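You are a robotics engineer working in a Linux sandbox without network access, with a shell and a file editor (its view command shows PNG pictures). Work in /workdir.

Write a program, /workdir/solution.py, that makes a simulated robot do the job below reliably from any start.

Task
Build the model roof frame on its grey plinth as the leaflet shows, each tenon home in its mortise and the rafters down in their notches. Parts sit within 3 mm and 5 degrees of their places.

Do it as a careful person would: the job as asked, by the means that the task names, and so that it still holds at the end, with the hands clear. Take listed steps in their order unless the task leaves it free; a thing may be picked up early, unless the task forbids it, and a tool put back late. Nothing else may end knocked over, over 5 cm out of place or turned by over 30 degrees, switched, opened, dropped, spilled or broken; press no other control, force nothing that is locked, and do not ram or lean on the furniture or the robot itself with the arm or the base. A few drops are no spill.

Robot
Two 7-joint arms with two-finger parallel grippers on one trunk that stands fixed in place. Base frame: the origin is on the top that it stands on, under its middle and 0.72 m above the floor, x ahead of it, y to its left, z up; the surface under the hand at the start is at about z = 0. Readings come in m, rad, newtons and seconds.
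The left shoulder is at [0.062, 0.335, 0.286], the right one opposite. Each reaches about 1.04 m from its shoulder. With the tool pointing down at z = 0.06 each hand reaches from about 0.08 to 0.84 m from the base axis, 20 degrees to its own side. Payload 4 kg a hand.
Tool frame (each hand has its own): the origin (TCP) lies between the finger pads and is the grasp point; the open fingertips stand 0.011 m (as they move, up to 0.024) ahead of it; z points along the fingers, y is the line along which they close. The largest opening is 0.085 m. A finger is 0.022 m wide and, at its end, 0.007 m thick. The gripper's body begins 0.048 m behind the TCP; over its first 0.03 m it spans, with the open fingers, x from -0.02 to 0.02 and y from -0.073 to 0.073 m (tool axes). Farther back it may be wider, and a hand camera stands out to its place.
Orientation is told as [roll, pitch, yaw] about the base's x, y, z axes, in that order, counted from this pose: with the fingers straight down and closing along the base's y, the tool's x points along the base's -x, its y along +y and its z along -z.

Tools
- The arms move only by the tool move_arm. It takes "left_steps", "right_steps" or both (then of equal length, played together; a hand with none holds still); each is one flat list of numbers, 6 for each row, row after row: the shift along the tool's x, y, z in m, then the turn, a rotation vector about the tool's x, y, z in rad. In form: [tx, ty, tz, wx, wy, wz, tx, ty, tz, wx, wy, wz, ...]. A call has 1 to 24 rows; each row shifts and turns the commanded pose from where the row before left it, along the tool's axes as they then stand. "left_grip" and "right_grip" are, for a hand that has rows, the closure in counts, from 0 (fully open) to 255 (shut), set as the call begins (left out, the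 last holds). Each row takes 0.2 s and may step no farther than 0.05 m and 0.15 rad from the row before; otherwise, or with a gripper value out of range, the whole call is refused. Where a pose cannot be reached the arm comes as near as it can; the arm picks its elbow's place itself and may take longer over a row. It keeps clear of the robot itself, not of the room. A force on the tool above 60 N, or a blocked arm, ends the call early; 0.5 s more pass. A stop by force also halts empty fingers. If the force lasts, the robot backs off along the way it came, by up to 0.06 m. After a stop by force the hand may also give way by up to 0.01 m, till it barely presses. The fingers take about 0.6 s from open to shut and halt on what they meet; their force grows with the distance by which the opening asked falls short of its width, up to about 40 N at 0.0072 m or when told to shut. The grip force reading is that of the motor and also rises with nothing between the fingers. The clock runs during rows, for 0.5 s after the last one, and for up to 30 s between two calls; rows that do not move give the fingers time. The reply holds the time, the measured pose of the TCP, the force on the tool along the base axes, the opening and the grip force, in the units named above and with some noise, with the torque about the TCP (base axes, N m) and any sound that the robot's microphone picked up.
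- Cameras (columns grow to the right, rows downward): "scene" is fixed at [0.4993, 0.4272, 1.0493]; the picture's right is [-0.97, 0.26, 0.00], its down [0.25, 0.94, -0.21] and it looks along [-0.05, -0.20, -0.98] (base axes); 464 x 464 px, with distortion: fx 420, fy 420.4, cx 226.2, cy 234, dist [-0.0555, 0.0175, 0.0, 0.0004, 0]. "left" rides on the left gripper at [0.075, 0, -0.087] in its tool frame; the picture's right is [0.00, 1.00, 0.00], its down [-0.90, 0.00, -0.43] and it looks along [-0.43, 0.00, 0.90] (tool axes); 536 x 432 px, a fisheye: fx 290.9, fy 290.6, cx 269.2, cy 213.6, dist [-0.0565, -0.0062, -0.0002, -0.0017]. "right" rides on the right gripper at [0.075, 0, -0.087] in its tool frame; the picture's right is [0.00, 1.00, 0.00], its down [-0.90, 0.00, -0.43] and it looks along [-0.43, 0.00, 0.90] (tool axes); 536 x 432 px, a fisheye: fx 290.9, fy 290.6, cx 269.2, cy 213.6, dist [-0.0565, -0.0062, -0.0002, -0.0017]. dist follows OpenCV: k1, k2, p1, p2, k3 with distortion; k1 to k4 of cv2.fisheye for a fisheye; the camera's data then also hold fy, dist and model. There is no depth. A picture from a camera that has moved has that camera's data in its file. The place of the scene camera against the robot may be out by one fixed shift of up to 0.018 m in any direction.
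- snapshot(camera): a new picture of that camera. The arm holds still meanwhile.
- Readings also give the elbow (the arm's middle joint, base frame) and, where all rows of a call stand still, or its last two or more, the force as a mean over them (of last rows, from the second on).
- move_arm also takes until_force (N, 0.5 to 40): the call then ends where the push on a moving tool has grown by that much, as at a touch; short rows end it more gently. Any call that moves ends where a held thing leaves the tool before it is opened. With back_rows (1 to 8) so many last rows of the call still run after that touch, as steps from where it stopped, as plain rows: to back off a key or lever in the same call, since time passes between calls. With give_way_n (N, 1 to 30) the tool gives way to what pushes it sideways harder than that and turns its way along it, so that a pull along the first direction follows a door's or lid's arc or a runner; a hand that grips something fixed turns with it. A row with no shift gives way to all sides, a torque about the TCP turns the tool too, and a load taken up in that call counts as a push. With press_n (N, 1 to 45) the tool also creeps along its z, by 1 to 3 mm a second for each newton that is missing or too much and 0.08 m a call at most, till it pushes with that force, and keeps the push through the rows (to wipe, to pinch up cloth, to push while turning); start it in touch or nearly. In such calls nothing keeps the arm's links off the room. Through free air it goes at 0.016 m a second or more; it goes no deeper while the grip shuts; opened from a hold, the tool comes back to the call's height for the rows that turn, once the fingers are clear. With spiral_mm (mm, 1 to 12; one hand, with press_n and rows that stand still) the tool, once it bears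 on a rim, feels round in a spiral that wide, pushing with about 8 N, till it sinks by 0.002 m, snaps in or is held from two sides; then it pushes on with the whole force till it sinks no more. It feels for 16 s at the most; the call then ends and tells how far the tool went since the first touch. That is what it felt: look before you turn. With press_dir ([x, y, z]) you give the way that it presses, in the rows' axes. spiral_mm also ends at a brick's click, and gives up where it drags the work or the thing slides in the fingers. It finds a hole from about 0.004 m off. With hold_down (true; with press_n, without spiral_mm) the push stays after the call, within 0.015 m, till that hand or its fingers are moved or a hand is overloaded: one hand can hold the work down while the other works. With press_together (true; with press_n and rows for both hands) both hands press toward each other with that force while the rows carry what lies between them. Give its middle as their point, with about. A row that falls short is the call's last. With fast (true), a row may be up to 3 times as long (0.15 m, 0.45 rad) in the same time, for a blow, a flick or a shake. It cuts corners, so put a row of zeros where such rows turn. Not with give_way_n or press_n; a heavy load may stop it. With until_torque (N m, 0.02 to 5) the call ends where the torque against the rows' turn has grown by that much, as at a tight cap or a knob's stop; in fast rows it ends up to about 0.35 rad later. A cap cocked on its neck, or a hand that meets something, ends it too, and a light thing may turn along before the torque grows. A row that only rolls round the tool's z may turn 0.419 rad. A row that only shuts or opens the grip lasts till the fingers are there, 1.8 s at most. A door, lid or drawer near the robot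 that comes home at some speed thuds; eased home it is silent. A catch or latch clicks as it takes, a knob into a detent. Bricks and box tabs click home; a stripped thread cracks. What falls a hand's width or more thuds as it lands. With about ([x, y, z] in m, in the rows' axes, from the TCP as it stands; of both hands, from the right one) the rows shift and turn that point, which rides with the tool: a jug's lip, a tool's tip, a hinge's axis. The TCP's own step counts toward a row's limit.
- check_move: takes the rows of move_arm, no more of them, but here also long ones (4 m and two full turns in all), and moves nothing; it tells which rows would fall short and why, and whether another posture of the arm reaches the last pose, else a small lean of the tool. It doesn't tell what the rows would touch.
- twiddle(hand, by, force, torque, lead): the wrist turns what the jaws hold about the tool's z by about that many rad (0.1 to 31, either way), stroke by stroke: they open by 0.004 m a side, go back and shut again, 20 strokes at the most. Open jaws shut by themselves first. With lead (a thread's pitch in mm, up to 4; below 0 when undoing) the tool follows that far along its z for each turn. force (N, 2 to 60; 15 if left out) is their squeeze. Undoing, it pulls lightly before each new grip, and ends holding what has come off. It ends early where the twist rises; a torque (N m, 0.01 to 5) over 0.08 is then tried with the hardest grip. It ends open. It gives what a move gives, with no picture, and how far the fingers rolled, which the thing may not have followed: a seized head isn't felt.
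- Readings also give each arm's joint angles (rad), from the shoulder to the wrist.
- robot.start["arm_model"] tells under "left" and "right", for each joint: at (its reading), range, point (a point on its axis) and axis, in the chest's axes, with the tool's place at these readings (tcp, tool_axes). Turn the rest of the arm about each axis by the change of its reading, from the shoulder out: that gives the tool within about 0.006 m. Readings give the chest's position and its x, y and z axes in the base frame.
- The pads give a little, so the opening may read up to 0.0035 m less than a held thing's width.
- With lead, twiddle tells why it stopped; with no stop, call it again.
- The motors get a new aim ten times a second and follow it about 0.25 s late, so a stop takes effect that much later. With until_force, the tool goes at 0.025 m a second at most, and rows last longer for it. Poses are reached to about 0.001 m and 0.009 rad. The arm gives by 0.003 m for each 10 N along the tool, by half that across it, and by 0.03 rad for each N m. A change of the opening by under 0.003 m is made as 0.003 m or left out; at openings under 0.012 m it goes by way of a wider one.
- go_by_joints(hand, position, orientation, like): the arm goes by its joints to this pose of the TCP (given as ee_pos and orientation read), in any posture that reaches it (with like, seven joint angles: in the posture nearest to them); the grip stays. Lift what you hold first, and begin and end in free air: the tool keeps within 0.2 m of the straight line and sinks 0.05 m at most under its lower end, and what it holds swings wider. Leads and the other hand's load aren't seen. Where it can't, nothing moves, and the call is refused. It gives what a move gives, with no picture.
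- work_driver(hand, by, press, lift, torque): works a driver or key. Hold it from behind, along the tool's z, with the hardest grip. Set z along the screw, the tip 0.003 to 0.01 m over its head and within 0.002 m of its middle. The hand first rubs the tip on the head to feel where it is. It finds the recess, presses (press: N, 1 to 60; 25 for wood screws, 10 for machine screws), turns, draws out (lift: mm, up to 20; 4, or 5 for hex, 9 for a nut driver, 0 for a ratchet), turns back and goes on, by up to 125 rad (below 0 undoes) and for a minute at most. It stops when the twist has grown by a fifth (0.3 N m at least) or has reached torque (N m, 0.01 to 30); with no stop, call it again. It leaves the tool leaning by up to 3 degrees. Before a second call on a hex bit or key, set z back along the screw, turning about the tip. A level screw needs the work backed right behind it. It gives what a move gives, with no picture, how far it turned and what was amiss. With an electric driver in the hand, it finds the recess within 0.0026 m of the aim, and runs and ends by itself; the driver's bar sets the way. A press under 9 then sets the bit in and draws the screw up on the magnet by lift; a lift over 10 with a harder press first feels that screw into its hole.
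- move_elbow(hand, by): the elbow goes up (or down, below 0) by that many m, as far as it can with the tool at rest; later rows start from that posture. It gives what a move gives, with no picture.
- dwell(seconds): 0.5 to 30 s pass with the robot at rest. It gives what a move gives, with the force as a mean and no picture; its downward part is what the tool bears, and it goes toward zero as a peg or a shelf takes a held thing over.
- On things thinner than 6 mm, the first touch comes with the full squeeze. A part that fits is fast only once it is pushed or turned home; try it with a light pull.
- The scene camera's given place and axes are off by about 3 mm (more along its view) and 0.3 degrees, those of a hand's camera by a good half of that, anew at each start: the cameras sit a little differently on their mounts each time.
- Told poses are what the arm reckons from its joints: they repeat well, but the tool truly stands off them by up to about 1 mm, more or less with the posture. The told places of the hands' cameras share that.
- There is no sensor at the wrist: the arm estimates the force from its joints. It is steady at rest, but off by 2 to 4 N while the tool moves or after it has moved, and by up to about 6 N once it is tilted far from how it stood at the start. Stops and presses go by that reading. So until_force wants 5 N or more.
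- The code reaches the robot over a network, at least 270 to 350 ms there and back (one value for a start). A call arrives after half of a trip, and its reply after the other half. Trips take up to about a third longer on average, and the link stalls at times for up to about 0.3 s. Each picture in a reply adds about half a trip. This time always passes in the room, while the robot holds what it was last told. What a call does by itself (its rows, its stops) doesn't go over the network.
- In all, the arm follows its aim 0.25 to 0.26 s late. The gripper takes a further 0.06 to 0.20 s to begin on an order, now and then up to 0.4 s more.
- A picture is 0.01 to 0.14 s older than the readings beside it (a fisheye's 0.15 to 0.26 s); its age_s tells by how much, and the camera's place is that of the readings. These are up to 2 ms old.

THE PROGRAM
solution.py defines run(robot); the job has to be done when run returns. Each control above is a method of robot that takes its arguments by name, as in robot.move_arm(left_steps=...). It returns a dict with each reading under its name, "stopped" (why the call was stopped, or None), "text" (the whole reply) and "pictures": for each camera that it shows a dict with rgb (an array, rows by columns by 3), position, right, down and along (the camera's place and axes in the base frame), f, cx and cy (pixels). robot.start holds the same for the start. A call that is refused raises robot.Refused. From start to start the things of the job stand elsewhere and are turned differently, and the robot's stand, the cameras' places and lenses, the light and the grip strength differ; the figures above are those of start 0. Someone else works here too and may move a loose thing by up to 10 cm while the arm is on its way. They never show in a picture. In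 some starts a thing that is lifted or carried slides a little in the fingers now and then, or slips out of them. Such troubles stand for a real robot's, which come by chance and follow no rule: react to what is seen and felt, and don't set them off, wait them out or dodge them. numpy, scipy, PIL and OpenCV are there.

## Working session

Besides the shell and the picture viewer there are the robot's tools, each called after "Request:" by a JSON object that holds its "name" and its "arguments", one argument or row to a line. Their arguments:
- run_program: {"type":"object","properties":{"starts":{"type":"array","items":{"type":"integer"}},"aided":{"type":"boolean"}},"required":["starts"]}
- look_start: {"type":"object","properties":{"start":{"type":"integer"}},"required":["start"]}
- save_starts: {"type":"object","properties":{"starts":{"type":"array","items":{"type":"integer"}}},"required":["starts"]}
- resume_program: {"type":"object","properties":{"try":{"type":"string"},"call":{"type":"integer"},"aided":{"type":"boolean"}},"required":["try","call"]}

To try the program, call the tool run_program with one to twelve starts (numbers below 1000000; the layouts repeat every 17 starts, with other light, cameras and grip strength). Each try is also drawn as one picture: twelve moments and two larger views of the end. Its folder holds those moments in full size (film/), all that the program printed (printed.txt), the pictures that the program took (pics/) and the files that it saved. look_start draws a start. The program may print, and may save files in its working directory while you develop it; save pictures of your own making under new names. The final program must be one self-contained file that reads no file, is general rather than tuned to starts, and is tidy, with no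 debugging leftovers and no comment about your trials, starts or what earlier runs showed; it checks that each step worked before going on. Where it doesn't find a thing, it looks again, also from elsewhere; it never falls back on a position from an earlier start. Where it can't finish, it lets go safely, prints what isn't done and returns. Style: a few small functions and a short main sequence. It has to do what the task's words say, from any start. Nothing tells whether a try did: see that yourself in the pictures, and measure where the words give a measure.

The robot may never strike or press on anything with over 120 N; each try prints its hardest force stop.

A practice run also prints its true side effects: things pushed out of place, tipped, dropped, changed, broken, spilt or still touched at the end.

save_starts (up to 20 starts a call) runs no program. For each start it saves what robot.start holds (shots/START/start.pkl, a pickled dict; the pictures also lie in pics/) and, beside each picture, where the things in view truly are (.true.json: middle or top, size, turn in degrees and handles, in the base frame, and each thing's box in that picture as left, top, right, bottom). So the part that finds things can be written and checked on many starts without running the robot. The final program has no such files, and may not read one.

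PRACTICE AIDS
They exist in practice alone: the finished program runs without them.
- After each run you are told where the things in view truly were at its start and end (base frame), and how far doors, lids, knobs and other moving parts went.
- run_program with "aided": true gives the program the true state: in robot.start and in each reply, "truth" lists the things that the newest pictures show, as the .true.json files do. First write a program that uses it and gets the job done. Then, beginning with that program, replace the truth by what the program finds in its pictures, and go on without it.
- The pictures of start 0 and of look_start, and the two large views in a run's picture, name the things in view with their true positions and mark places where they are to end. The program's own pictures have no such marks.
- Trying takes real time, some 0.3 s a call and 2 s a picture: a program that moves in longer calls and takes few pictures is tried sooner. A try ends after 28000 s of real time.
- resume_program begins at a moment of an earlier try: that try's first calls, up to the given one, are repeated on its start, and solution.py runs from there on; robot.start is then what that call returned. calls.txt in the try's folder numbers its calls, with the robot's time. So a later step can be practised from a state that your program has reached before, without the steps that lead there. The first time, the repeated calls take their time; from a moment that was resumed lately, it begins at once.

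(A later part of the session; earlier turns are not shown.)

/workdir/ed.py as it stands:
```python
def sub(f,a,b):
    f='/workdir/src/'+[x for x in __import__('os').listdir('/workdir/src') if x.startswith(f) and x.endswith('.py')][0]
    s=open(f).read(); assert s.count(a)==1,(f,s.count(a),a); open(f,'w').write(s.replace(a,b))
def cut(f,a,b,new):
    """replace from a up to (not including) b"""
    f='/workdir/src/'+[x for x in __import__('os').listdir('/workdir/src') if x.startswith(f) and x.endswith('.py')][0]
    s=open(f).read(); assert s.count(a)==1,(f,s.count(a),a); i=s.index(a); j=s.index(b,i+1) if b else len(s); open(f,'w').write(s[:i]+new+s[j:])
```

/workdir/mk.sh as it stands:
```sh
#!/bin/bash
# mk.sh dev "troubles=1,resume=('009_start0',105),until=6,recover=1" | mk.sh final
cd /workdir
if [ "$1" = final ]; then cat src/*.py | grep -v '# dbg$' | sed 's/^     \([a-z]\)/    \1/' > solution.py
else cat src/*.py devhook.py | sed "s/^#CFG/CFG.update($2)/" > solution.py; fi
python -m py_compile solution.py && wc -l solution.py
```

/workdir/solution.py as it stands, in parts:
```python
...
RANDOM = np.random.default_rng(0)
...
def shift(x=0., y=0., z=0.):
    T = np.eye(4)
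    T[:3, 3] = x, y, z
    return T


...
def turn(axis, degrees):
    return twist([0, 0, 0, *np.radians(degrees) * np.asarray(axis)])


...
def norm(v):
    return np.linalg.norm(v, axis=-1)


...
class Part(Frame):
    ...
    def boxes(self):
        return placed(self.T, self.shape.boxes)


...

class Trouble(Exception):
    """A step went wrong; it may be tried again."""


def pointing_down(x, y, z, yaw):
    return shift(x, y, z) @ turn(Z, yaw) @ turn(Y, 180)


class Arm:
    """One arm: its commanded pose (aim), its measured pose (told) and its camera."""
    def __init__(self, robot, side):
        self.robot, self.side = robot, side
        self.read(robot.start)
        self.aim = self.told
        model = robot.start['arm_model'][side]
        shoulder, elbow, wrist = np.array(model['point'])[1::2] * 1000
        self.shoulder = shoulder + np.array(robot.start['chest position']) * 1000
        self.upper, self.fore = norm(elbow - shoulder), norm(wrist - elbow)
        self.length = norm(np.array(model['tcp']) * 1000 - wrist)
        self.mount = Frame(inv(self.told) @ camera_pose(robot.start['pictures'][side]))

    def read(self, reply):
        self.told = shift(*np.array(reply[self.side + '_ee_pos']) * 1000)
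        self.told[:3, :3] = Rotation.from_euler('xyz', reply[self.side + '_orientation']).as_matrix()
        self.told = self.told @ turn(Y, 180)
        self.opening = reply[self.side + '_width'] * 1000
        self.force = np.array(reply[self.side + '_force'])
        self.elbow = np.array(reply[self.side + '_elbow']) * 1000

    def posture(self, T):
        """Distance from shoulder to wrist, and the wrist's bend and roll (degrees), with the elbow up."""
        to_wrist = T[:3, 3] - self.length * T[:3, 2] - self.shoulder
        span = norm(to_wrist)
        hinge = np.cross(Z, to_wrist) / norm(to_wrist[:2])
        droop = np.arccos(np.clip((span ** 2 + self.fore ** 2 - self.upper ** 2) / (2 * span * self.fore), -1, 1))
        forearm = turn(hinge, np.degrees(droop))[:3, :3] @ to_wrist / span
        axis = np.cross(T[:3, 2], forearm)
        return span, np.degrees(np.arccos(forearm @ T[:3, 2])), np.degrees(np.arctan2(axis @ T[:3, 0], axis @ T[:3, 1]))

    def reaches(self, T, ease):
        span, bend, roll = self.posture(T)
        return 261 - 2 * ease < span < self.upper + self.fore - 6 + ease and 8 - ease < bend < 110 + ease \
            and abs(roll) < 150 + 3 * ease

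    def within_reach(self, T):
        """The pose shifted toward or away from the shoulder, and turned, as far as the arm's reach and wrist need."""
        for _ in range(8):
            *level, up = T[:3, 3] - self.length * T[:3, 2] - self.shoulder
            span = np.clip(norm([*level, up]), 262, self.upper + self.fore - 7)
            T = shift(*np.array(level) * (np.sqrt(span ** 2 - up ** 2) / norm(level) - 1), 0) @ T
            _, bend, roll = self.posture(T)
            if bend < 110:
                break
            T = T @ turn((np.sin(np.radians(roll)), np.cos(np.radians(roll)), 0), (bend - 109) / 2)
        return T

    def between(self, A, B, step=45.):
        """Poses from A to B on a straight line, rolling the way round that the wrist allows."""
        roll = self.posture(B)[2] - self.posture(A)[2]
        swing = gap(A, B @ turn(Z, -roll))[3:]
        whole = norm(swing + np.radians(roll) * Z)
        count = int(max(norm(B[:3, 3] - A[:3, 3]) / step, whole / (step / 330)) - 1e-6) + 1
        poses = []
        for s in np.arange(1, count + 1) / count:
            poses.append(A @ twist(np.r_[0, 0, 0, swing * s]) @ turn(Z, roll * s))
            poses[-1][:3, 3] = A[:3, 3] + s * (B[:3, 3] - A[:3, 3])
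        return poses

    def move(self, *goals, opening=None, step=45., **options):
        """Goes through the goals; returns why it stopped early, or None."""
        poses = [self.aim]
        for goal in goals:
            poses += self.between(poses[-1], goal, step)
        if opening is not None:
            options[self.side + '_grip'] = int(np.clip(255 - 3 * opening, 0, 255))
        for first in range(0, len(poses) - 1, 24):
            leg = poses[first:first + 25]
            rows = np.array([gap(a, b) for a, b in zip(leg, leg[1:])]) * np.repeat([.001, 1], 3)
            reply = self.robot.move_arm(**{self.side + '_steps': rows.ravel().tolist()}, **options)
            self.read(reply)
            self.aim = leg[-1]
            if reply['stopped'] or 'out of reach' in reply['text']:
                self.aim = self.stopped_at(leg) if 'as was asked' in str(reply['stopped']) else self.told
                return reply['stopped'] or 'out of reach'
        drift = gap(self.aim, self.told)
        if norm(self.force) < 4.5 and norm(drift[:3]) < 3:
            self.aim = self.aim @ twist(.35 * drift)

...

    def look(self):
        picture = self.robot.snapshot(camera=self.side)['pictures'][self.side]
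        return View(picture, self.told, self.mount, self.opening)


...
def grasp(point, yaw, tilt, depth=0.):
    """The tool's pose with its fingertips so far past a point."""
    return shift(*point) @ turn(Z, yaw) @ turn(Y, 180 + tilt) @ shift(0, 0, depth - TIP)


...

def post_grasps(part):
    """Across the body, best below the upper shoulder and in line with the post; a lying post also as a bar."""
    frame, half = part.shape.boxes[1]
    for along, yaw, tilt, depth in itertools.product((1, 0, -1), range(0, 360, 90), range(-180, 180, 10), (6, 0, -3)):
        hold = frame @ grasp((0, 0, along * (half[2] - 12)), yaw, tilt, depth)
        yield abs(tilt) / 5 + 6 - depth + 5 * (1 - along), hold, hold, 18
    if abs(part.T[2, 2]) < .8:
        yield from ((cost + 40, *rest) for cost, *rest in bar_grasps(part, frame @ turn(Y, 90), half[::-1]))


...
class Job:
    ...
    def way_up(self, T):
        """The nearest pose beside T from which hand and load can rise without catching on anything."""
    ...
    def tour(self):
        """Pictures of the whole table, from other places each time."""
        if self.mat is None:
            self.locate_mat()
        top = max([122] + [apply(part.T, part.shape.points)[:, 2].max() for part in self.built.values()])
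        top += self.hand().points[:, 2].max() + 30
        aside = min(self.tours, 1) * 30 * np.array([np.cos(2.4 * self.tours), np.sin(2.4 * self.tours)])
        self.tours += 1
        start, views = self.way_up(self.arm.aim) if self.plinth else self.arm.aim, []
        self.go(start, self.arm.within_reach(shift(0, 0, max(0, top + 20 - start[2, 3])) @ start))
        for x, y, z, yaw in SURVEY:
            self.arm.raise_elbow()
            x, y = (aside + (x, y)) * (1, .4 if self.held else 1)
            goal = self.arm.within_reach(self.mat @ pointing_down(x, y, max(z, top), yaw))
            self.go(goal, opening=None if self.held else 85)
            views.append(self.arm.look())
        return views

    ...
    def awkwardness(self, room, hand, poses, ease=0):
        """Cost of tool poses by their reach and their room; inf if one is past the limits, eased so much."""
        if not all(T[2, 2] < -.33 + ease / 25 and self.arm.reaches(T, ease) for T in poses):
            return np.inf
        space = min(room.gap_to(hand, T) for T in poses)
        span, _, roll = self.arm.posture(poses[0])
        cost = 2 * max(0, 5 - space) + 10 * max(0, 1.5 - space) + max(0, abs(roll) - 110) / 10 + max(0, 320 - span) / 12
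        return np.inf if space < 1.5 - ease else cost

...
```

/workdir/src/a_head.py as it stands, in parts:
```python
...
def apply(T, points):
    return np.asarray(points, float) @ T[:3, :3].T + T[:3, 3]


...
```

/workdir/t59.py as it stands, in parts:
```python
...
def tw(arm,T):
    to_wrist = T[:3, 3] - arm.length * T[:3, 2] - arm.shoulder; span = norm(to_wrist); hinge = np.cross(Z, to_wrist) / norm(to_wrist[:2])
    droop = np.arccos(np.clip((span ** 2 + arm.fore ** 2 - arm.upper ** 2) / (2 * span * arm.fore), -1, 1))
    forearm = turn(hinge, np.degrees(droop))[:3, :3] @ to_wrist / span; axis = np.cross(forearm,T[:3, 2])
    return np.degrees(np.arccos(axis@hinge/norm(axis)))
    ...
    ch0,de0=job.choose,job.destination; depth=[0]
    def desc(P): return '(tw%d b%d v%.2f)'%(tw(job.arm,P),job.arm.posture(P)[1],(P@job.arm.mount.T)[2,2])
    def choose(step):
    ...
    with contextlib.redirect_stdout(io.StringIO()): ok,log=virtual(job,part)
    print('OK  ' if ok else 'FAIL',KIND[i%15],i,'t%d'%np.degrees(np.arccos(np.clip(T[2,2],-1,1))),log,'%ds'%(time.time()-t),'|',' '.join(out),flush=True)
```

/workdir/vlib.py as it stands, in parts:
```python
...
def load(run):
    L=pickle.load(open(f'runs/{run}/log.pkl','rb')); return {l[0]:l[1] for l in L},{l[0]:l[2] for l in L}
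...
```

```bash
cd /workdir && python - <<'E'
from ed import *
cut('d','    def posture(self, T):','    def within_reach','''    def posture(self, T):
        """Distance from shoulder to wrist, the forearm's roll, and the wrist's bend and roll, with the elbow up."""
        to_wrist = T[:3, 3] - self.length * T[:3, 2] - self.shoulder
        span = norm(to_wrist)
        hinge = np.cross(Z, to_wrist) / norm(to_wrist[:2])
        droop = np.arccos(np.clip((span ** 2 + self.fore ** 2 - self.upper ** 2) / (2 * span * self.fore), -1, 1))
        forearm = turn(hinge, np.degrees(droop))[:3, :3] @ to_wrist / span
        axis = np.cross(T[:3, 2], forearm)
        return span, *np.degrees([np.arctan2(T[:3, 2] @ hinge, -axis @ hinge), np.arccos(forearm @ T[:3, 2]),
                                  np.arctan2(axis @ T[:3, 0], axis @ T[:3, 1])])

    def reaches(self, T, ease):
        span, swivel, bend, roll = self.posture(T)
        return 261 - 2 * ease < span < self.upper + self.fore - 6 + ease and 8 - ease < bend < 110 + ease \\
            and abs(swivel) < 90 + 4 * ease and abs(roll) < 150 + 3 * ease

''')
sub('d',"_, bend, roll = self.posture(T)\n","*_, bend, roll = self.posture(T)\n")
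sub('d',"roll = self.posture(B)[2] - self.posture(A)[2]","roll = self.posture(B)[3] - self.posture(A)[3]")
sub('g',"span, _, roll = self.arm.posture(poses[0])","span, *_, roll = self.arm.posture(poses[0])")
sub('d',"        self.aim = self.told\n        model","        self.aim, self.stuck = self.told, False\n        model")
sub('d',"""else self.told
                return reply""","""else self.told
                self.stuck |= 'out of reach' in reply['text']
                return reply""")
sub('d',"    def look(self):",'''    def unwind(self):
        """Frees the arm from a joint's limit: rises high, and goes by the joints into the usual posture."""
        for _ in range(int(420 - self.aim[2, 3]) // 30):
            if self.move(self.within_reach(shift(0, 0, 30) @ self.aim)) not in (None, 'out of reach'):
                raise Trouble('the hand cannot rise')
        self.stuck = False
        self.read(self.robot.go_by_joints(hand=self.side, position=[.5, .15, .42], orientation=[0, 0, -2.6],
                                          like=[.4, .4, 0, 1, 0, 1.7, 0]))
        self.aim = self.told

    def look(self):''')
sub('g',"""        start, views = self.way_up(self.arm.aim) if self.plinth else self.arm.aim, []
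""","""        if self.arm.stuck:
            self.arm.move(self.way_up(self.arm.aim))
            self.arm.unwind()
        start, views = self.way_up(self.arm.aim) if self.plinth else self.arm.aim, []
""")
E
grep -n "posture(" src/*.py; cat src/*.py | grep -v '# dbg$' | sed 's/^     \([a-z]\)/    \1/' > solution.py; cat >> solution.py <<'E'
def run(robot):
    import pickle
    class R:
        start=pickle.load(open('/workdir/shots/16/start.pkl','rb')); Refused=robot.Refused
        def __getattr__(s,n):
            def f(**k):
                r=getattr(robot,n)(**k); print(n,r['clock'],r['left_ee_pos'],np.degrees(r['left_joint angles']).round(),r['stopped'],[l[:200] for l in r['text'].split('\n') if 'reach' in l]); return r
            return f
    a=Arm(R(),'left'); a.read(robot.start); a.aim=a.told; print(np.degrees(robot.start['left_joint angles']).round(),np.round(a.posture(a.aim)))
    a.unwind(); print(np.round(a.posture(a.aim)))
    a.move(pointing_down(450,290,300,-90)); print(np.round(a.posture(a.aim)))
    a.move(pointing_down(500,200,300,-90)@turn(Y,50)); print(np.round(a.posture(a.aim)))
E
```

```text
src/d_arm.py:33:    def posture(self, T):
src/d_arm.py:45:        span, swivel, bend, roll = self.posture(T)
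src/d_arm.py:55:            *_, bend, roll = self.posture(T)
src/d_arm.py:63:        roll = self.posture(B)[3] - self.posture(A)[3]
src/g_job.py:228:        span, *_, roll = self.arm.posture(poses[0])
```

Request:
{"name": "resume_program", "arguments": {
  "try": "029_start135",
  "call": 133
}}

```text
start 135: the program crashed; ended at 339 s after 7 calls; force stops 0; side effects: roof post3 is still touched; picture: runs/031_start135/film.png
truly, at the start (base frame, m): model plinth middle [0.569, 0.165, 0.02], turned 177.0 degrees; long model post middle [0.37, 0.278, 0.067], turned 177.0 degrees; long model post middle [0.322, 0.28, 0.067], turned 177.0 degrees; long model post middle [0.274, 0.283, 0.067], turned 177.0 degrees; long model post middle [0.373, 0.326, 0.067], turned 177.0 degrees; model tie beam middle [0.667, 0.296, 0.017], turned -93.0 degrees; short model post middle [0.325, 0.328, 0.048], turned 177.0 degrees; model tie beam middle [0.506, 0.327, 0.017], turned -61.0 degrees; short model post middle [0.277, 0.331, 0.048], turned 177.0 degrees; notched model beam middle [0.775, 0.178, 0.017], turned -93.0 degrees; notched model beam middle [0.823, 0.175, 0.017], turned -93.0 degrees; notched model beam middle [0.921, 0.14, 0.015], turned 74.0 degrees; model rafter pair middle [0.386, 0.148, 0.067], turned 177.0 degrees; model rafter pair middle [0.34, 0.15, 0.067], turned 177.0 degrees; model rafter pair middle [0.294, 0.153, 0.067], turned 177.0 degrees; model rafter pair middle [0.248, 0.156, 0.067], turned 177.0 degrees
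truly, at the end (base frame, m): model plinth middle [0.569, 0.165, 0.02], turned 177.0 degrees; long model post middle [0.657, 0.215, 0.076], turned 177.0 degrees; long model post middle [0.322, 0.28, 0.067], turned 177.0 degrees; long model post middle [0.274, 0.283, 0.067], turned 177.0 degrees; long model post middle [0.565, 0.191, 0.394], turned -120.0 degrees; model tie beam middle [0.667, 0.296, 0.017], turned -93.0 degrees; short model post middle [0.325, 0.328, 0.048], turned 177.0 degrees; model tie beam middle [0.506, 0.327, 0.017], turned -61.0 degrees; short model post middle [0.277, 0.331, 0.048], turned 177.0 degrees; notched model beam middle [0.775, 0.178, 0.017], turned -93.0 degrees; notched model beam middle [0.823, 0.175, 0.017], turned -93.0 degrees; notched model beam middle [0.921, 0.14, 0.015], turned 74.0 degrees; model rafter pair middle [0.386, 0.148, 0.067], turned 177.0 degrees; model rafter pair middle [0.34, 0.15, 0.067], turned 177.0 degrees; model rafter pair middle [0.294, 0.153, 0.067], turned 177.0 degrees; model rafter pair middle [0.248, 0.156, 0.067], turned 177.0 degrees
[  80.   37.   64.  104. -177.  -41. -174.] [471.  48.  56. -34.]
move_arm 333.7 [0.541, 0.1864, 0.2656] [  81.   34.   66.  101. -175.  -45. -173.] None []
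move_arm 334.7 [0.5414, 0.1871, 0.2956] [  82.   31.   67.   98. -173.  -50. -173.] None []
move_arm 335.7 [0.541, 0.1871, 0.3249] [  83.   29.   67.   95. -172.  -54. -172.] None []
move_arm 336.7 [0.5413, 0.1863, 0.355] [  83.   27.   68.   91. -170.  -59. -171.] None []
move_arm 337.7 [0.5411, 0.1861, 0.385] [  83.   26.   68.   87. -169.  -64. -170.] None []
move_arm 338.7 [0.5408, 0.1872, 0.4152] [  83.   24.   68.   82. -169.  -68. -168.] None []
Traceback (most recent call last):
  File "solution.py", line 1612, in run
    a.unwind(); print(np.round(a.posture(a.aim)))
    ~~~~~~~~^^
  File "solution.py", line 500, in unwind
    self.read(self.robot.go_by_joints(hand=self.side, position=[.5, .15, .42], orientation=[0, 0, -2.6],
              ~~~~~~~~~~~~~~~~~~~~~~~^^^^^^^^^^^^^^^^^^^^^^^^^^^^^^^^^^^^^^^^^^^^^^^^^^^^^^^^^^^^^^^^^^^
  File "solution.py", line 1609, in f
    r=getattr(robot,n)(**k); print(n,r['clock'],r['left_ee_pos'],np.degrees(r['left_joint angles']).round(),r['stopped'],[l[:200] for l in r['text'].split('\n') if 'reach' in l]); return r
Refused: it found no way there; nothing moved
```

```bash
cd /workdir && sed -n 1,75p src/a_head.py && python - <<'E'
from ed import *
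cut('d',"    def unwind(self):","    def look(self):",'''    def tool_at(self, joints):
        """The tool's position and orientation at these joint angles, as the readings would give them."""
        model = self.robot.start['arm_model'][self.side]
        T = shift(*self.robot.start['chest position'])
        for angle, at, point, axis in zip(joints, model['at'], np.array(model['point']), model['axis']):
            T = T @ shift(*point) @ turn(axis, np.degrees(angle - at)) @ shift(*-point)
        axes = Rotation.from_matrix(T[:3, :3] @ np.transpose(model['tool_axes']) * (-1, 1, -1))
        return {'position': apply(T, model['tcp']).tolist(), 'orientation': axes.as_euler('xyz').tolist()}

    def unwind(self):
        """Frees the arm from a joint's limit: rises high, and goes by the joints into the usual posture."""
        for _ in range(int(420 - self.aim[2, 3]) // 30):
            if self.move(self.within_reach(shift(0, 0, 30) @ self.aim)) not in (None, 'out of reach'):
                raise Trouble('the hand cannot rise')
        self.stuck = False
        for joints in np.linspace(self.joints, (.4, .3, 0, 1.1, 0, 1.7, 0), 7)[1:]:
            self.read(self.robot.go_by_joints(hand=self.side, like=joints.tolist(), **self.tool_at(joints)))
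            self.aim = self.told

''')
sub('d',"        self.elbow = np.array(reply[self.side + '_elbow']) * 1000\n","        self.elbow = np.array(reply[self.side + '_elbow']) * 1000\n        self.joints = reply[self.side + '_joint angles']\n")
E
tail -12 solution.py > unw_tail.py; cat src/*.py | grep -v '# dbg$' | sed 's/^     \([a-z]\)/    \1/' > solution.py; cat unw_tail.py >> solution.py; head -3 unw_tail.py
```

```text
"""Builds the model roof frame. Lengths are in mm, poses are 4x4 matrices in the base frame."""
import contextlib
import functools
import itertools

import cv2
import numpy as np
from scipy.spatial import cKDTree
from scipy.spatial.transform import Rotation

X, Y, Z = np.eye(3)
RANDOM = np.random.default_rng(0)


# ---------------------------------------------------------------- poses

def shift(x=0., y=0., z=0.):
    T = np.eye(4)
    T[:3, 3] = x, y, z
    return T


def twist(d):
    """Pose from a shift and a rotation vector."""
    T = shift(*d[:3])
    T[:3, :3] = cv2.Rodrigues(np.array(d[3:], float))[0]
    return T


def turn(axis, degrees):
    return twist([0, 0, 0, *np.radians(degrees) * np.asarray(axis)])


def batch(rotations, shifts):
    poses = np.tile(np.eye(4), (len(shifts), 1, 1))
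    poses[:, :3, :3], poses[:, :3, 3] = rotations.as_matrix(), shifts
    return poses


def inv(T):
    return np.linalg.inv(T)


def gap(A, B):
    """Shift and rotation vector that lead from pose A to pose B, in A's axes."""
    D = inv(A) @ B
    return np.r_[D[:3, 3], Rotation.from_matrix(D[:3, :3]).as_rotvec()]


def apply(T, points):
    return np.asarray(points, float) @ T[:3, :3].T + T[:3, 3]


def norm(v):
    return np.linalg.norm(v, axis=-1)


def heading(T):
    return np.degrees(np.arctan2(T[1, 0], T[0, 0]))


def spread(mm, degrees):
    """Uncertainty of a pose along and about its own axes."""
    return np.r_[np.broadcast_to(mm, 3), np.radians(np.broadcast_to(degrees, 3))]


def run(robot):
    import pickle
    class R:
```

Request:
{"name": "resume_program", "arguments": {
  "try": "029_start135",
  "call": 133
}}

```text
start 135: the program crashed; ended at 345 s after 9 calls; force stops 0; side effects: roof post3 is still touched; picture: runs/032_start135/film.png
truly, at the start (base frame, m): model plinth middle [0.569, 0.165, 0.02], turned 177.0 degrees; long model post middle [0.37, 0.278, 0.067], turned 177.0 degrees; long model post middle [0.322, 0.28, 0.067], turned 177.0 degrees; long model post middle [0.274, 0.283, 0.067], turned 177.0 degrees; long model post middle [0.373, 0.326, 0.067], turned 177.0 degrees; model tie beam middle [0.667, 0.296, 0.017], turned -93.0 degrees; short model post middle [0.325, 0.328, 0.048], turned 177.0 degrees; model tie beam middle [0.506, 0.327, 0.017], turned -61.0 degrees; short model post middle [0.277, 0.331, 0.048], turned 177.0 degrees; notched model beam middle [0.775, 0.178, 0.017], turned -93.0 degrees; notched model beam middle [0.823, 0.175, 0.017], turned -93.0 degrees; notched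 model beam middle [0.921, 0.14, 0.015], turned 74.0 degrees; model rafter pair middle [0.386, 0.148, 0.067], turned 177.0 degrees; model rafter pair middle [0.34, 0.15, 0.067], turned 177.0 degrees; model rafter pair middle [0.294, 0.153, 0.067], turned 177.0 degrees; model rafter pair middle [0.248, 0.156, 0.067], turned 177.0 degrees
truly, at the end (base frame, m): model plinth middle [0.569, 0.165, 0.02], turned 177.0 degrees; long model post middle [0.657, 0.215, 0.076], turned 177.0 degrees; long model post middle [0.322, 0.28, 0.067], turned 177.0 degrees; long model post middle [0.274, 0.283, 0.067], turned 177.0 degrees; long model post middle [0.772, 0.038, 0.637], turned 85.0 degrees; model tie beam middle [0.667, 0.296, 0.017], turned -93.0 degrees; short model post middle [0.325, 0.328, 0.048], turned 177.0 degrees; model tie beam middle [0.506, 0.327, 0.017], turned -61.0 degrees; short model post middle [0.277, 0.331, 0.048], turned 177.0 degrees; notched model beam middle [0.775, 0.178, 0.017], turned -93.0 degrees; notched model beam middle [0.823, 0.175, 0.017], turned -93.0 degrees; notched model beam middle [0.921, 0.14, 0.015], turned 74.0 degrees; model rafter pair middle [0.386, 0.148, 0.067], turned 177.0 degrees; model rafter pair middle [0.34, 0.15, 0.067], turned 177.0 degrees; model rafter pair middle [0.294, 0.153, 0.067], turned 177.0 degrees; model rafter pair middle [0.248, 0.156, 0.067], turned 177.0 degrees
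[  80.   37.   64.  104. -177.  -41. -174.] [471.  48.  56. -34.]
move_arm 333.7 [0.541, 0.1864, 0.2655] [  81.   34.   66.  101. -175.  -45. -173.] None []
move_arm 334.7 [0.5414, 0.1871, 0.2956] [  82.   31.   67.   98. -173.  -50. -173.] None []
move_arm 335.7 [0.541, 0.1871, 0.3249] [  83.   29.   67.   95. -172.  -54. -172.] None []
move_arm 336.7 [0.5413, 0.1863, 0.355] [  83.   27.   68.   91. -170.  -59. -171.] None []
move_arm 337.7 [0.5412, 0.1862, 0.3855] [  83.   25.   68.   87. -169.  -64. -170.] None []
move_arm 338.7 [0.5412, 0.1863, 0.4148] [  83.   24.   68.   82. -169.  -68. -168.] None []
go_by_joints 341.6 [0.6887, 0.1641, 0.5463] [  73.   23.   57.   78. -141.  -41. -140.] None []
go_by_joints 344.8 [0.7429, 0.048, 0.6494] [  62.   22.   44.   75. -112.  -14. -112.] None []
Traceback (most recent call last):
  File "solution.py", line 1622, in run
    a.unwind(); print(np.round(a.posture(a.aim)))
    ~~~~~~~~^^
  File "solution.py", line 511, in unwind
    self.read(self.robot.go_by_joints(hand=self.side, like=joints.tolist(), **self.tool_at(joints)))
              ~~~~~~~~~~~~~~~~~~~~~~~^^^^^^^^^^^^^^^^^^^^^^^^^^^^^^^^^^^^^^^^^^^^^^^^^^^^^^^^^^^^^^
  File "solution.py", line 1619, in f
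    r=getattr(robot,n)(**k); print(n,r['clock'],r['left_ee_pos'],np.degrees(r['left_joint angles']).round(),r['stopped'],[l[:200] for l in r['text'].split('\n') if 'reach' in l]); return r
Refused: it found no way there; nothing moved
```

```bash
cd /workdir && python - <<'E'
from ed import *
sub('d',"""            self.read(self.robot.go_by_joints(hand=self.side, like=joints.tolist(), **self.tool_at(joints)))
            self.aim = self.told
""","""            with contextlib.suppress(self.robot.Refused):
                self.read(self.robot.go_by_joints(hand=self.side, like=joints.tolist(), **self.tool_at(joints)))
        self.aim = self.told
""")
E
cat > unw_tail.py <<'E'
def run(robot):
    import pickle
    class R:
        start=pickle.load(open('/workdir/shots/16/start.pkl','rb')); Refused=robot.Refused
        def __getattr__(s,n):
            def f(**k):
                try: r=getattr(robot,n)(**k)
                except robot.Refused as e: print('REFUSED',e,np.round(k['position'],3),np.degrees(k['orientation']).round(),np.degrees(k['like']).round()); raise
                if n!='move_arm' or len(k['left_steps'])>6: print(n,r['clock'],r['left_ee_pos'],np.degrees(r['left_joint angles']).round(),r['stopped'],[l[:200] for l in r['text'].split('\n') if 'reach' in l])
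                return r
            return f
    a=Arm(R(),'left'); a.read(robot.start); a.aim=a.told
    a.unwind(); print(np.round(a.posture(a.aim)))
    a.move(pointing_down(450,290,300,-90)); print(np.round(a.posture(a.aim)))
    a.move(pointing_down(500,200,300,-90)@turn(Y,50)); print(np.round(a.posture(a.aim)))
E
cat src/*.py | grep -v '# dbg$' | sed 's/^     \([a-z]\)/    \1/' > solution.py; cat unw_tail.py >> solution.py
```

```text
(no output)
```

Request:
{"name": "resume_program", "arguments": {
  "try": "029_start135",
  "call": 133
}}

```text
start 135: the program ran to its end; ended at 352 s after 14 calls; force stops 0; side effects: roof post3 is still touched; picture: runs/033_start135/film.png
truly, at the start (base frame, m): model plinth middle [0.569, 0.165, 0.02], turned 177.0 degrees; long model post middle [0.37, 0.278, 0.067], turned 177.0 degrees; long model post middle [0.322, 0.28, 0.067], turned 177.0 degrees; long model post middle [0.274, 0.283, 0.067], turned 177.0 degrees; long model post middle [0.373, 0.326, 0.067], turned 177.0 degrees; model tie beam middle [0.667, 0.296, 0.017], turned -93.0 degrees; short model post middle [0.325, 0.328, 0.048], turned 177.0 degrees; model tie beam middle [0.506, 0.327, 0.017], turned -61.0 degrees; short model post middle [0.277, 0.331, 0.048], turned 177.0 degrees; notched model beam middle [0.775, 0.178, 0.017], turned -93.0 degrees; notched model beam middle [0.823, 0.175, 0.017], turned -93.0 degrees; notched model beam middle [0.921, 0.14, 0.015], turned 74.0 degrees; model rafter pair middle [0.386, 0.148, 0.067], turned 177.0 degrees; model rafter pair middle [0.34, 0.15, 0.067], turned 177.0 degrees; model rafter pair middle [0.294, 0.153, 0.067], turned 177.0 degrees; model rafter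 pair middle [0.248, 0.156, 0.067], turned 177.0 degrees
truly, at the end (base frame, m): model plinth middle [0.569, 0.165, 0.02], turned 177.0 degrees; long model post middle [0.657, 0.215, 0.076], turned 177.0 degrees; long model post middle [0.322, 0.28, 0.067], turned 177.0 degrees; long model post middle [0.274, 0.283, 0.067], turned 177.0 degrees; long model post middle [0.622, 0.176, 0.458], turned -104.0 degrees; model tie beam middle [0.667, 0.296, 0.017], turned -93.0 degrees; short model post middle [0.325, 0.328, 0.048], turned 177.0 degrees; model tie beam middle [0.506, 0.327, 0.017], turned -61.0 degrees; short model post middle [0.277, 0.331, 0.048], turned 177.0 degrees; notched model beam middle [0.775, 0.178, 0.017], turned -93.0 degrees; notched model beam middle [0.823, 0.175, 0.017], turned -93.0 degrees; notched model beam middle [0.921, 0.14, 0.015], turned 74.0 degrees; model rafter pair middle [0.386, 0.148, 0.067], turned 177.0 degrees; model rafter pair middle [0.34, 0.15, 0.067], turned 177.0 degrees; model rafter pair middle [0.294, 0.153, 0.067], turned 177.0 degrees; model rafter pair middle [0.248, 0.156, 0.067], turned 177.0 degrees
go_by_joints 341.6 [0.6884, 0.1625, 0.5459] [  73.   23.   57.   79. -141.  -41. -140.] None []
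go_by_joints 344.9 [0.7424, 0.0468, 0.6492] [  63.   22.   46.   76. -110.  -13. -115.] None []
REFUSED it found no way there; nothing moved [ 0.704 -0.079  0.656] [  79.  -67. -115.] [ 53.  21.  34.  72. -84.  14. -84.]
REFUSED it found no way there; nothing moved [ 0.619 -0.118  0.568] [  64.  -20. -136.] [ 43.  20.  23.  69. -56.  42. -56.]
REFUSED it found no way there; nothing moved [ 0.539 -0.026  0.464] [  34.    9. -168.] [ 33.  18.  11.  66. -28.  70. -28.]
REFUSED it found no way there; nothing moved [0.471 0.155 0.432] [  0.   2. 157.] [23. 17.  0. 63.  0. 97.  0.]
[589.  91.  28.  58.]
move_arm 350.4 [0.5919, 0.1726, 0.4728] [  87.   23.   78.   81. -175.  -57. -175.] None ['left hand out of reach, approached as far as the arm can: row 17 (row 17: joint 5, 7 at its end (1 is at the shoulder); short by 0.01 m and 0.087 rad)']
[573.  41.  67. -23.]
move_arm 351.4 [0.5914, 0.1737, 0.4722] [  87.   23.   78.   81. -175.  -56. -175.] None ['left hand out of reach, approached as far as the arm can: row 1 (row 1: joint 5, 7 at its end (1 is at the shoulder); short by 0.014 m and 0.14 rad)']
[572.  41.  67. -22.]
```

```bash
cd /workdir && cat runs/033_start135/calls.txt | tail -16 | paste -s; python - <<'E'
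s=open('unw_tail.py').read()
s=s[:s.index("    a.unwind()")]+'''    def to(*j):
        j=np.radians(j)
        with contextlib.suppress(robot.Refused): a.read(a.robot.go_by_joints(hand='left',like=j.tolist(),**a.tool_at(j))); return True
    to(63,22,46,76,-110,15,-115) or to(63,22,46,76,-80,-13,-115)
    to(63,22,46,76,-80,15,-80)
    to(33,22,26,76,-60,30,-60)
    to(13,20,6,70,-40,50,-40)
    to(13,17,0,63,-20,80,-20)
    to(23,17,0,63,0,97,0)
'''
open('unw_tail2.py','w').write(s)
E
cat src/*.py | grep -v '# dbg$' | sed 's/^     \([a-z]\)/    \1/' > solution.py; cat unw_tail2.py >> solution.py
```

```text
128 322.1 s move_arm	129 323.0 s move_arm	130 323.4 s snapshot	131 325.7 s move_arm	132 328.1 s move_elbow	133 332.7 s move_arm	134 333.7 s move_arm	135 334.7 s move_arm	136 335.7 s move_arm	137 336.7 s move_arm	138 337.7 s move_arm	139 338.7 s move_arm	140 341.6 s go_by_joints	141 344.9 s go_by_joints	142 350.4 s move_arm	143 351.4 s move_arm
```

Request:
{"name": "resume_program", "arguments": {
  "try": "033_start135",
  "call": 141
}}

```text
start 135: the program ran to its end; ended at 360 s after 6 calls; force stops 0; side effects: roof post3 is still touched; picture: runs/034_start135/film.png
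truly, at the start (base frame, m): model plinth middle [0.569, 0.165, 0.02], turned 177.0 degrees; long model post middle [0.37, 0.278, 0.067], turned 177.0 degrees; long model post middle [0.322, 0.28, 0.067], turned 177.0 degrees; long model post middle [0.274, 0.283, 0.067], turned 177.0 degrees; long model post middle [0.373, 0.326, 0.067], turned 177.0 degrees; model tie beam middle [0.667, 0.296, 0.017], turned -93.0 degrees; short model post middle [0.325, 0.328, 0.048], turned 177.0 degrees; model tie beam middle [0.506, 0.327, 0.017], turned -61.0 degrees; short model post middle [0.277, 0.331, 0.048], turned 177.0 degrees; notched model beam middle [0.775, 0.178, 0.017], turned -93.0 degrees; notched model beam middle [0.823, 0.175, 0.017], turned -93.0 degrees; notched model beam middle [0.921, 0.14, 0.015], turned 74.0 degrees; model rafter pair middle [0.386, 0.148, 0.067], turned 177.0 degrees; model rafter pair middle [0.34, 0.15, 0.067], turned 177.0 degrees; model rafter pair middle [0.294, 0.153, 0.067], turned 177.0 degrees; model rafter pair middle [0.248, 0.156, 0.067], turned 177.0 degrees
truly, at the end (base frame, m): model plinth middle [0.569, 0.165, 0.02], turned 177.0 degrees; long model post middle [0.657, 0.215, 0.076], turned 177.0 degrees; long model post middle [0.322, 0.28, 0.067], turned 177.0 degrees; long model post middle [0.274, 0.283, 0.067], turned 177.0 degrees; long model post middle [0.486, 0.149, 0.405], turned -113.0 degrees; model tie beam middle [0.667, 0.296, 0.017], turned -93.0 degrees; short model post middle [0.325, 0.328, 0.048], turned 177.0 degrees; model tie beam middle [0.506, 0.327, 0.017], turned -61.0 degrees; short model post middle [0.277, 0.331, 0.048], turned 177.0 degrees; notched model beam middle [0.775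, 0.178, 0.017], turned -93.0 degrees; notched model beam middle [0.823, 0.175, 0.017], turned -93.0 degrees; notched model beam middle [0.921, 0.14, 0.015], turned 74.0 degrees; model rafter pair middle [0.386, 0.148, 0.067], turned 177.0 degrees; model rafter pair middle [0.34, 0.15, 0.067], turned 177.0 degrees; model rafter pair middle [0.294, 0.153, 0.067], turned 177.0 degrees; model rafter pair middle [0.248, 0.156, 0.067], turned 177.0 degrees
go_by_joints 347.3 [0.6929, -0.0892, 0.662] [  60.   21.   41.   76. -109.   14. -114.] None []
go_by_joints 350.0 [0.6941, -0.0821, 0.6204] [ 62.  22.  44.  76. -78.  14. -81.] None []
go_by_joints 352.4 [0.7444, 0.0473, 0.5158] [ 32.  22.  25.  76. -60.  30. -60.] None []
go_by_joints 354.4 [0.6914, 0.0859, 0.495] [ 13.  20.   6.  70. -40.  50. -40.] None []
go_by_joints 357.8 [0.5589, 0.1071, 0.4701] [ 13.  17.  -0.  63. -20.  80. -20.] None []
go_by_joints 360.1 [0.4735, 0.1536, 0.4336] [22. 17. -1. 63.  0. 97. -0.] None []
```

```bash
cd /workdir && python - <<'E'
from ed import *
cut('d',"    def unwind(self):","    def look(self):",'''    def unwind(self):
        """Frees the arm from a joint's limit: rises high, and goes bit by bit into the usual posture."""
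        for _ in range(int(430 - self.aim[2, 3]) // 30):
            if self.move(self.within_reach(shift(0, 0, 30) @ self.aim)) not in (None, 'out of reach'):
                raise Trouble('the hand cannot rise')
        for _ in range(60):
            joints = self.joints + np.clip(USUAL_JOINTS - self.joints, -.8, .8) * RANDOM.random(7)
            goal = self.tool_at(joints)
            if goal['position'][2] > .38 and norm(USUAL_JOINTS - self.joints) > .4:
                with contextlib.suppress(self.robot.Refused):
                    self.read(self.robot.go_by_joints(hand=self.side, like=joints.tolist(), **goal))
        self.aim, self.stuck = self.told, False

''')
sub('d',"class Trouble(Exception):","USUAL_JOINTS = np.array([.3, .3, 0, 1.1, 0, 1.7, 0])\n\n\nclass Trouble(Exception):")
s=open('unw_tail.py').read()
s=s[:s.index("    a.unwind()")]+'''    a.unwind(); a.move(pointing_down(450,290,300,-90))
    for side in (1,-1):
        print('--- jam',side)
        P=pointing_down(600,200,300,-150)
        a.move(P)
        for k in range(1,30):
            f=np.array([.8,-.2,-.3]); f/=norm(f); R_=turn(f,side*k*12)@P; R_[:3,3]=P[:3,3]-310*P[:3,2]+310*R_[:3,2]
            if a.move(R_,step=49): break
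        a.unwind(); a.move(pointing_down(450,290,300,-90))
'''
s=s.replace("len(k['left_steps'])>6","len(k['left_steps'])>18 or 'reach' in r['text']").replace("l[:200]","l[60:110]")
open('unw_tail2.py','w').write(s)
E
cat src/*.py | grep -v '# dbg$' | sed 's/^     \([a-z]\)/    \1/' > solution.py; cat unw_tail2.py >> solution.py
```

```text
(no output)
```

Request:
{"name": "resume_program", "arguments": {
  "try": "029_start135",
  "call": 133
}}

```text
start 135: the program ran to its end; ended at 487 s after 86 calls; force stops 0; side effects: roof post3 is still touched; picture: runs/035_start135/film.png
truly, at the start (base frame, m): model plinth middle [0.569, 0.165, 0.02], turned 177.0 degrees; long model post middle [0.37, 0.278, 0.067], turned 177.0 degrees; long model post middle [0.322, 0.28, 0.067], turned 177.0 degrees; long model post middle [0.274, 0.283, 0.067], turned 177.0 degrees; long model post middle [0.373, 0.326, 0.067], turned 177.0 degrees; model tie beam middle [0.667, 0.296, 0.017], turned -93.0 degrees; short model post middle [0.325, 0.328, 0.048], turned 177.0 degrees; model tie beam middle [0.506, 0.327, 0.017], turned -61.0 degrees; short model post middle [0.277, 0.331, 0.048], turned 177.0 degrees; notched model beam middle [0.775, 0.178, 0.017], turned -93.0 degrees; notched model beam middle [0.823, 0.175, 0.017], turned -93.0 degrees; notched model beam middle [0.921, 0.14, 0.015], turned 74.0 degrees; model rafter pair middle [0.386, 0.148, 0.067], turned 177.0 degrees; model rafter pair middle [0.34, 0.15, 0.067], turned 177.0 degrees; model rafter pair middle [0.294, 0.153, 0.067], turned 177.0 degrees; model rafter pair middle [0.248, 0.156, 0.067], turned 177.0 degrees
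truly, at the end (base frame, m): model plinth middle [0.569, 0.165, 0.02], turned 177.0 degrees; long model post middle [0.657, 0.215, 0.076], turned 177.0 degrees; long model post middle [0.322, 0.28, 0.067], turned 177.0 degrees; long model post middle [0.274, 0.283, 0.067], turned 177.0 degrees; long model post middle [0.451, 0.301, 0.256], turned -1.0 degrees; model tie beam middle [0.667, 0.296, 0.017], turned -93.0 degrees; short model post middle [0.325, 0.328, 0.048], turned 177.0 degrees; model tie beam middle [0.506, 0.327, 0.017], turned -61.0 degrees; short model post middle [0.277, 0.331, 0.048], turned 177.0 degrees; notched model beam middle [0.775, 0.178, 0.017], turned -93.0 degrees; notched model beam middle [0.823, 0.175, 0.017], turned -93.0 degrees; notched model beam middle [0.921, 0.14, 0.015], turned 74.0 degrees; model rafter pair middle [0.386, 0.148, 0.067], turned 177.0 degrees; model rafter pair middle [0.34, 0.15, 0.067], turned 177.0 degrees; model rafter pair middle [0.294, 0.153, 0.067], turned 177.0 degrees; model rafter pair middle [0.248, 0.156, 0.067], turned 177.0 degrees
.7473] [ 17.  18.  -1.  63. -92.  92. -69.] None []
go_by_joints 356.4 [0.3775, -0.0787, 0.658] [ 17.  17.   1.  63. -76.  95. -54.] None []
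go_by_joints 357.9 [0.3829, -0.0606, 0.605] [ 18.  17.   2.  63. -66.  97. -50.] None []
go_by_joints 359.2 [0.389, -0.0517, 0.5941] [ 18.  17.   2.  63. -63.  97. -43.] None []
go_by_joints 361.1 [0.4171, 0.0012, 0.5166] [ 18.  17.   2.  63. -45.  97. -39.] None []
go_by_joints 364.2 [0.4843, 0.1864, 0.4314] [ 18.  17.   3.  63.  -3.  98. -34.] None []
go_by_joints 366.3 [0.4852, 0.1936, 0.4317] [ 16.  17.  -1.  63.  -1.  98. -13.] None []
move_arm 369.7 [0.45, 0.29, 0.2999] [ 18.  12.  15.  94.  -3.  74. -93.] None []
--- jam 1
move_arm 372.1 [0.6005, 0.2011, 0.3002] [ 16.  35.   5.  59.  -3.  87. -42.] None []
move_arm 409.3 [0.5886, -0.0567, 0.4374] [  18.   84.  175.   58.  122.  118. -116.] None ['w 1 (row 1: joint 3, 6 at its end (1 is at the sho']
go_by_joints 412.2 [0.4619, 0.1096, 0.7494] [ 18.  74. 140.  59.  95. 106. -85.] None []
REFUSED it found no way there; nothing moved [0.387 0.416 0.775] [159.  46. 157.] [ 17.  69. 111.  61.  67. 100. -58.]
go_by_joints 415.2 [0.2418, 0.3595, 0.9073] [ 17.  50. 119.  60.  85. 100. -53.] None []
go_by_joints 418.1 [0.0934, 0.6909, 0.6899] [ 17.  18.  88.  62.  47.  99. -32.] None []
go_by_joints 420.7 [0.3924, 0.6029, 0.5047] [ 16.  18.  54.  63.  16.  98. -14.] None []
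go_by_joints 422.7 [0.4905, 0.4476, 0.4553] [ 16.  17.  35.  63.   2.  98. -13.] None []
go_by_joints 425.0 [0.5028, 0.2618, 0.434] [16. 17.  7. 63.  2. 97. -7.] None []
move_arm 428.2 [0.4501, 0.2907, 0.3] [ 22.  13.  20.  94.  -4.  74. -91.] None []
--- jam -1
move_arm 430.7 [0.6003, 0.2009, 0.3003] [ 17.  35.   7.  59.  -4.  86. -41.] None []
move_arm 464.6 [0.7137, 0.4351, 0.4439] [  14.   85. -175.   59. -118.  118.   27.] None ['w 2 (row 2: joint 3, 6 at its end (1 is at the sho']
go_by_joints 467.6 [0.5567, 0.4346, 0.8271] [  16.   59. -162.   61. -116.  101.    3.] None []
go_by_joints 470.4 [0.0707, 0.3064, 0.9518] [  18.   39. -124.   61.  -84.   98.    2.] None []
go_by_joints 473.6 [-0.0034, 0.05, 0.7824] [ 17.  38. -94.  61. -57.  98.   2.] None []
go_by_joints 477.3 [0.0192, -0.0462, 0.568] [ 18.  27. -82.  63. -18.  99.   2.] None []
go_by_joints 480.0 [0.2419, -0.0521, 0.4813] [ 17.  19. -45.  63. -13.  98.   0.] None []
go_by_joints 482.8 [0.4536, 0.1202, 0.4364] [17. 17. -7. 63. -8. 98.  0.] None []
move_arm 486.6 [0.4494, 0.2901, 0.2997] [ 17.  12.  14.  94.  -3.  74. -92.] None []
```

```bash
cd /workdir && cp keep_final3.py solution.py && python - <<'E'
from ed import *
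cut('f','def post_grasps(part):','    if abs(part.T[2, 2]) < .8:','''def post_grasps(part):
    """Across the body, best high up, in line, and so that the camera will look down; a lying post also as a bar."""
    frame, half = part.shape.boxes[1]
    for along, yaw, tilt, depth in itertools.product((1, 0, -1), range(0, 360, 90), range(-180, 180, 10), (6, 0, -3)):
        hold = frame @ grasp((0, 0, along * (half[2] - 12)), yaw, tilt, depth)
        level_view = max(0, .4 - abs(np.cos(np.radians(tilt - 25))))
        yield abs(tilt) / 5 + 6 - depth + 5 * (1 - along) + 100 * level_view, hold, hold, 18
''')
s=open('t59.py').read()
s=s.replace("'(tw%d b%d v%.2f)'%(tw(job.arm,P),job.arm.posture(P)[1],","'(tw%d b%d v%.2f)'%(*job.arm.posture(P)[1:3],").replace("' '.join(out)","' '.join(out[-2:])")
open('t59.py','w').write(s)
E
export OMP_NUM_THREADS=1 OPENBLAS_NUM_THREADS=1; (nohup python t59.py ls 0 2 > o59a.txt 2>&1 &) ; (nohup python t59.py ls 1 2 > o59b.txt 2>&1 &); sleep 570; cat o59a.txt o59b.txt | cut -c1-170
```

```text
OK   l 0 t90  *l>B 0s | P(tw-1 b87 v-0.70) B(tw57 b110 v-0.72)
OK   l 2 t90  *l>(569,168,t90) *l>B 14s | P(tw63 b45 v-0.41) B(tw38 b79 v-0.91)
OK   s 8 t89  *s>B 0s | P(tw-21 b67 v-0.70) B(tw-63 b88 v-0.72)
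OK   l 15 t76  *l>(521,186,t90) *l>B 48s | P(tw66 b44 v-0.41) B(tw42 b93 v-0.91)
OK   l 17 t72  *l>(493,160,t89) *l>B 28s | P(tw67 b55 v-0.25) B(tw-49 b52 v-0.97)
OK   s 23 t89  *s>B 0s | P(tw-11 b54 v-0.41) B(tw-52 b72 v-0.91)
OK   l 30 t90  *l>B 0s | P(tw5 b87 v-0.70) B(tw50 b103 v-0.71)
OK   l 32 t90  *l>(756,210,t90) *l>B 14s | P(tw-48 b84 v-0.91) B(tw-49 b53 v-0.41)
OK   l 45 t90  *l>B 0s | P(tw7 b86 v-0.70) B(tw49 b106 v-0.71)
OK   s 53 t57  *s>B 2s | P(tw-34 b57 v-0.20) B(tw-64 b83 v-0.72)
OK   l 60 t91  *l>B 0s | P(tw-22 b76 v-0.39) B(tw40 b87 v-0.91)
OK   l 62 t90  *l>(685,177,t90) *l>B 17s | P(tw-51 b74 v-0.91) B(tw-47 b54 v-0.42)
OK   s 68 t76  *s>B 0s | P(tw-71 b48 v-0.30) B(tw-31 b71 v-1.00)
OK   l 75 t58  *l>B 1s | P(tw45 b37 v-0.88) B(tw-60 b85 v-0.71)
OK   l 77 t74  *l>B 1s | P(tw-20 b70 v-0.35) B(tw-45 b43 v-1.00)
OK   s 84 t59  *s>(740,212,t90) *s>B 16s | P(tw-49 b82 v-0.91) B(tw-49 b55 v-0.42)
OK   l 91 t114  *l>(724,191,t90) *l>B 15s | P(tw-48 b81 v-0.91) B(tw32 b100 v-0.41)
OK   l 93 t77  *l>(762,266,t90) *l>B 16s | P(tw-48 b86 v-0.91) B(tw25 b75 v-0.42)
OK   s 99 t44  *s>(722,253,t90) *s>B 19s | P(tw-47 b83 v-0.91) B(tw27 b83 v-0.42)
OK   l 106 t89  *l>B 0s | P(tw19 b79 v-0.42) B(tw36 b104 v-0.91)
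OK   l 108 t90  *l>B 7s | P(tw-7 b58 v-0.42) B(tw25 b89 v-0.91)
OK   s 114 t89  r>(739,185,t0) r>(451,317,t0) *s>B 110s | P(tw33 b55 v-0.41) B(tw-54 b63 v-0.91)
OK   l 121 t19  *l>B 0s | P(tw1 b39 v-0.81) B(tw54 b13 v-0.57)
FAIL l 123 t90  s>(728,99,t90) r>(656,185,t0) r>(446,69,t0) s>(690,274,t90) STUCK 95s | P(tw0 b41 v-0.70) R(tw-44 b77 v-0.94)
OK   s 129 t89  s!>(741,198,t90) n!>(674,315,t0) *s>(680,227,t90) n>B *s>B 108s | P(tw-50 b75 v-0.25) B(tw100 b15 v-0.97)
OK   l 136 t78  *l>(487,189,t90) *l>B 15s | P(tw-8 b93 v-0.42) B(tw36 b105 v-0.91)
OK   l 138 t99  *l>B 1s | P(tw-55 b34 v-0.57) B(tw39 b107 v-0.72)
FAIL l 1 t90  l>B l>B t>(581,315,t0) r>(481,72,t0) r>(792,152,t0) STUCK 200s | P(tw7 b88 v-0.41) B(tw-88 b36 v-0.40)
OK   l 3 t90  *l>(724,191,t90) *l>B 17s | P(tw-48 b81 v-0.91) B(tw28 b81 v-0.41)
OK   s 9 t60  *s>B 2s | P(tw11 b83 v-0.91) B(tw43 b106 v-0.72)
OK   l 16 t90  l>B l>B t>(724,198,t0) *l>(550,166,t90) *l>B 125s | P(tw62 b46 v-0.41) B(tw31 b91 v-0.91)
OK   l 18 t76  *l>(660,201,t90) *l>B 34s | P(tw-52 b71 v-0.91) B(tw24 b80 v-0.41)
OK   s 24 t89  *s>B 0s | P(tw-15 b54 v-0.42) B(tw-55 b63 v-0.91)
OK   l 31 t90  *l>(565,172,t90) *l>B 46s | P(tw37 b90 v-0.25) B(tw33 b104 v-0.97)
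OK   l 33 t89  *l>(729,259,t90) *l>B 15s | P(tw-47 b86 v-0.91) B(tw28 b81 v-0.41)
OK   l 46 t89  *l>(493,204,t90) *l>B 12s | P(tw-56 b60 v-0.25) B(tw33 b101 v-0.97)
OK   l 48 t63  *l>B 0s | P(tw5 b92 v-0.36) B(tw-35 b34 v-1.00)
OK   s 54 t89  *s>B 1s | P(tw-18 b42 v-0.70) B(tw42 b105 v-0.72)
OK   l 61 t41  *l>B 0s | P(tw-11 b23 v-0.91) B(tw33 b104 v-0.41)
OK   l 63 t74  r>(714,175,t0) *l>B 53s | P(tw31 b72 v-0.34) B(tw-46 b43 v-1.00)
```

```bash
cd /workdir && sleep 575; cat o59a.txt o59b.txt | wc -l; pgrep -f t59.py | wc -l
```

```text
62
2
```

```bash
cd /workdir && for i in $(seq 57); do pgrep -f "t59.py ls" >/dev/null || break; sleep 10; done; cat o59a.txt o59b.txt | wc -l; grep -h -v "^OK" o59a.txt o59b.txt | cut -c1-150; echo; grep -h "^FAIL [ls]" o49a.txt o49b.txt | cut -c1-150; echo; grep -h "^OK" o59?.txt | grep -E "B\(tw-?([89][0-9]|1[0-9][0-9]) |B\([^)]*v(-0\.[0-3]|0)[^)]*\)$" | cut -c1-170
```

```text
82
FAIL l 123 t90  s>(728,99,t90) r>(656,185,t0) r>(446,69,t0) s>(690,274,t90) STUCK 95s | P(tw0 b41 v-0.70) R(tw-44 b77 v-0.94)
FAIL s 144 t89  r>(728,171,t0) r>(486,306,t0) r>(721,213,t0) STUCK 197s | P(tw0 b34 v-0.90) R(tw0 b78 v-0.90)
FAIL s 218 t90  s>B r>(740,253,t0) r>(798,243,t0) r>(789,147,t0) STUCK 244s | P(tw-17 b31 v-0.96) R(tw2 b75 v-0.96)
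FAIL l 1 t90  l>B l>B t>(581,315,t0) r>(481,72,t0) r>(792,152,t0) STUCK 200s | P(tw7 b88 v-0.41) B(tw-88 b36 v-0.40)
FAIL l 135 t90  l>B l>B l>B t>(654,140,t0) t>(596,315,t0) r>(419,301,t0) STUCK 222s | P(tw0 b37 v-0.90) R(tw0 b40 v-0.90)

FAIL s 144 step 9 at [360 200  18] rel [-149   21] t89  r>(536,300,t0) STUCK 110s
FAIL s 218 step 8 at [414 246  18] rel [-146   54] t90  s>B r>(613,311,t0) STUCK 163s
FAIL l 272 step 2 at [338 188  18] rel [-154    9] t90  l>B r>(659,169,t0) STUCK 140s
FAIL l 1 step 1 at [459 274  18] rel [-51  96] t90  l>B l>B t>(581,315,t0) STUCK 154s
FAIL s 69 step 9 at [479 213  40] rel [-84   9] t89  r>(643,329,t0) s!>(764,161,t89) n!>(800,216,t0) t!>(727,166,t0) *s>(763,283,t90) t>B n>(800,216,t
FAIL l 107 step 2 at [411 224  18] rel [-151   18] t90  l>B r>(615,309,t0) t>(726,206,t0) STUCK 227s
FAIL l 135 step 0 at [460 269  18] rel [-36 103] t90  l>B l>B l>B t>(654,140,t0) t>(596,303,t0) STUCK 183s

OK   s 129 t89  s!>(741,198,t90) n!>(674,315,t0) *s>(680,227,t90) n>B *s>B 108s | P(tw-50 b75 v-0.25) B(tw100 b15 v-0.97)
OK   s 113 t89  *s>B 1s | P(tw34 b96 v-0.24) B(tw82 b11 v-0.97)
```

```bash
cd /workdir && pkill -f t59.py; grep -h " l 123 " o49?.txt | cut -c1-200; ./mk.sh dev "troubles=14,until=4,random=[[0,1],[2],[3]],most=16"
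```

```text
OK   l 123 step 3 at [113 264   9] rel [-379   84] t90  *l>(456,179,t90) *l>B 18s
1735 solution.py
```

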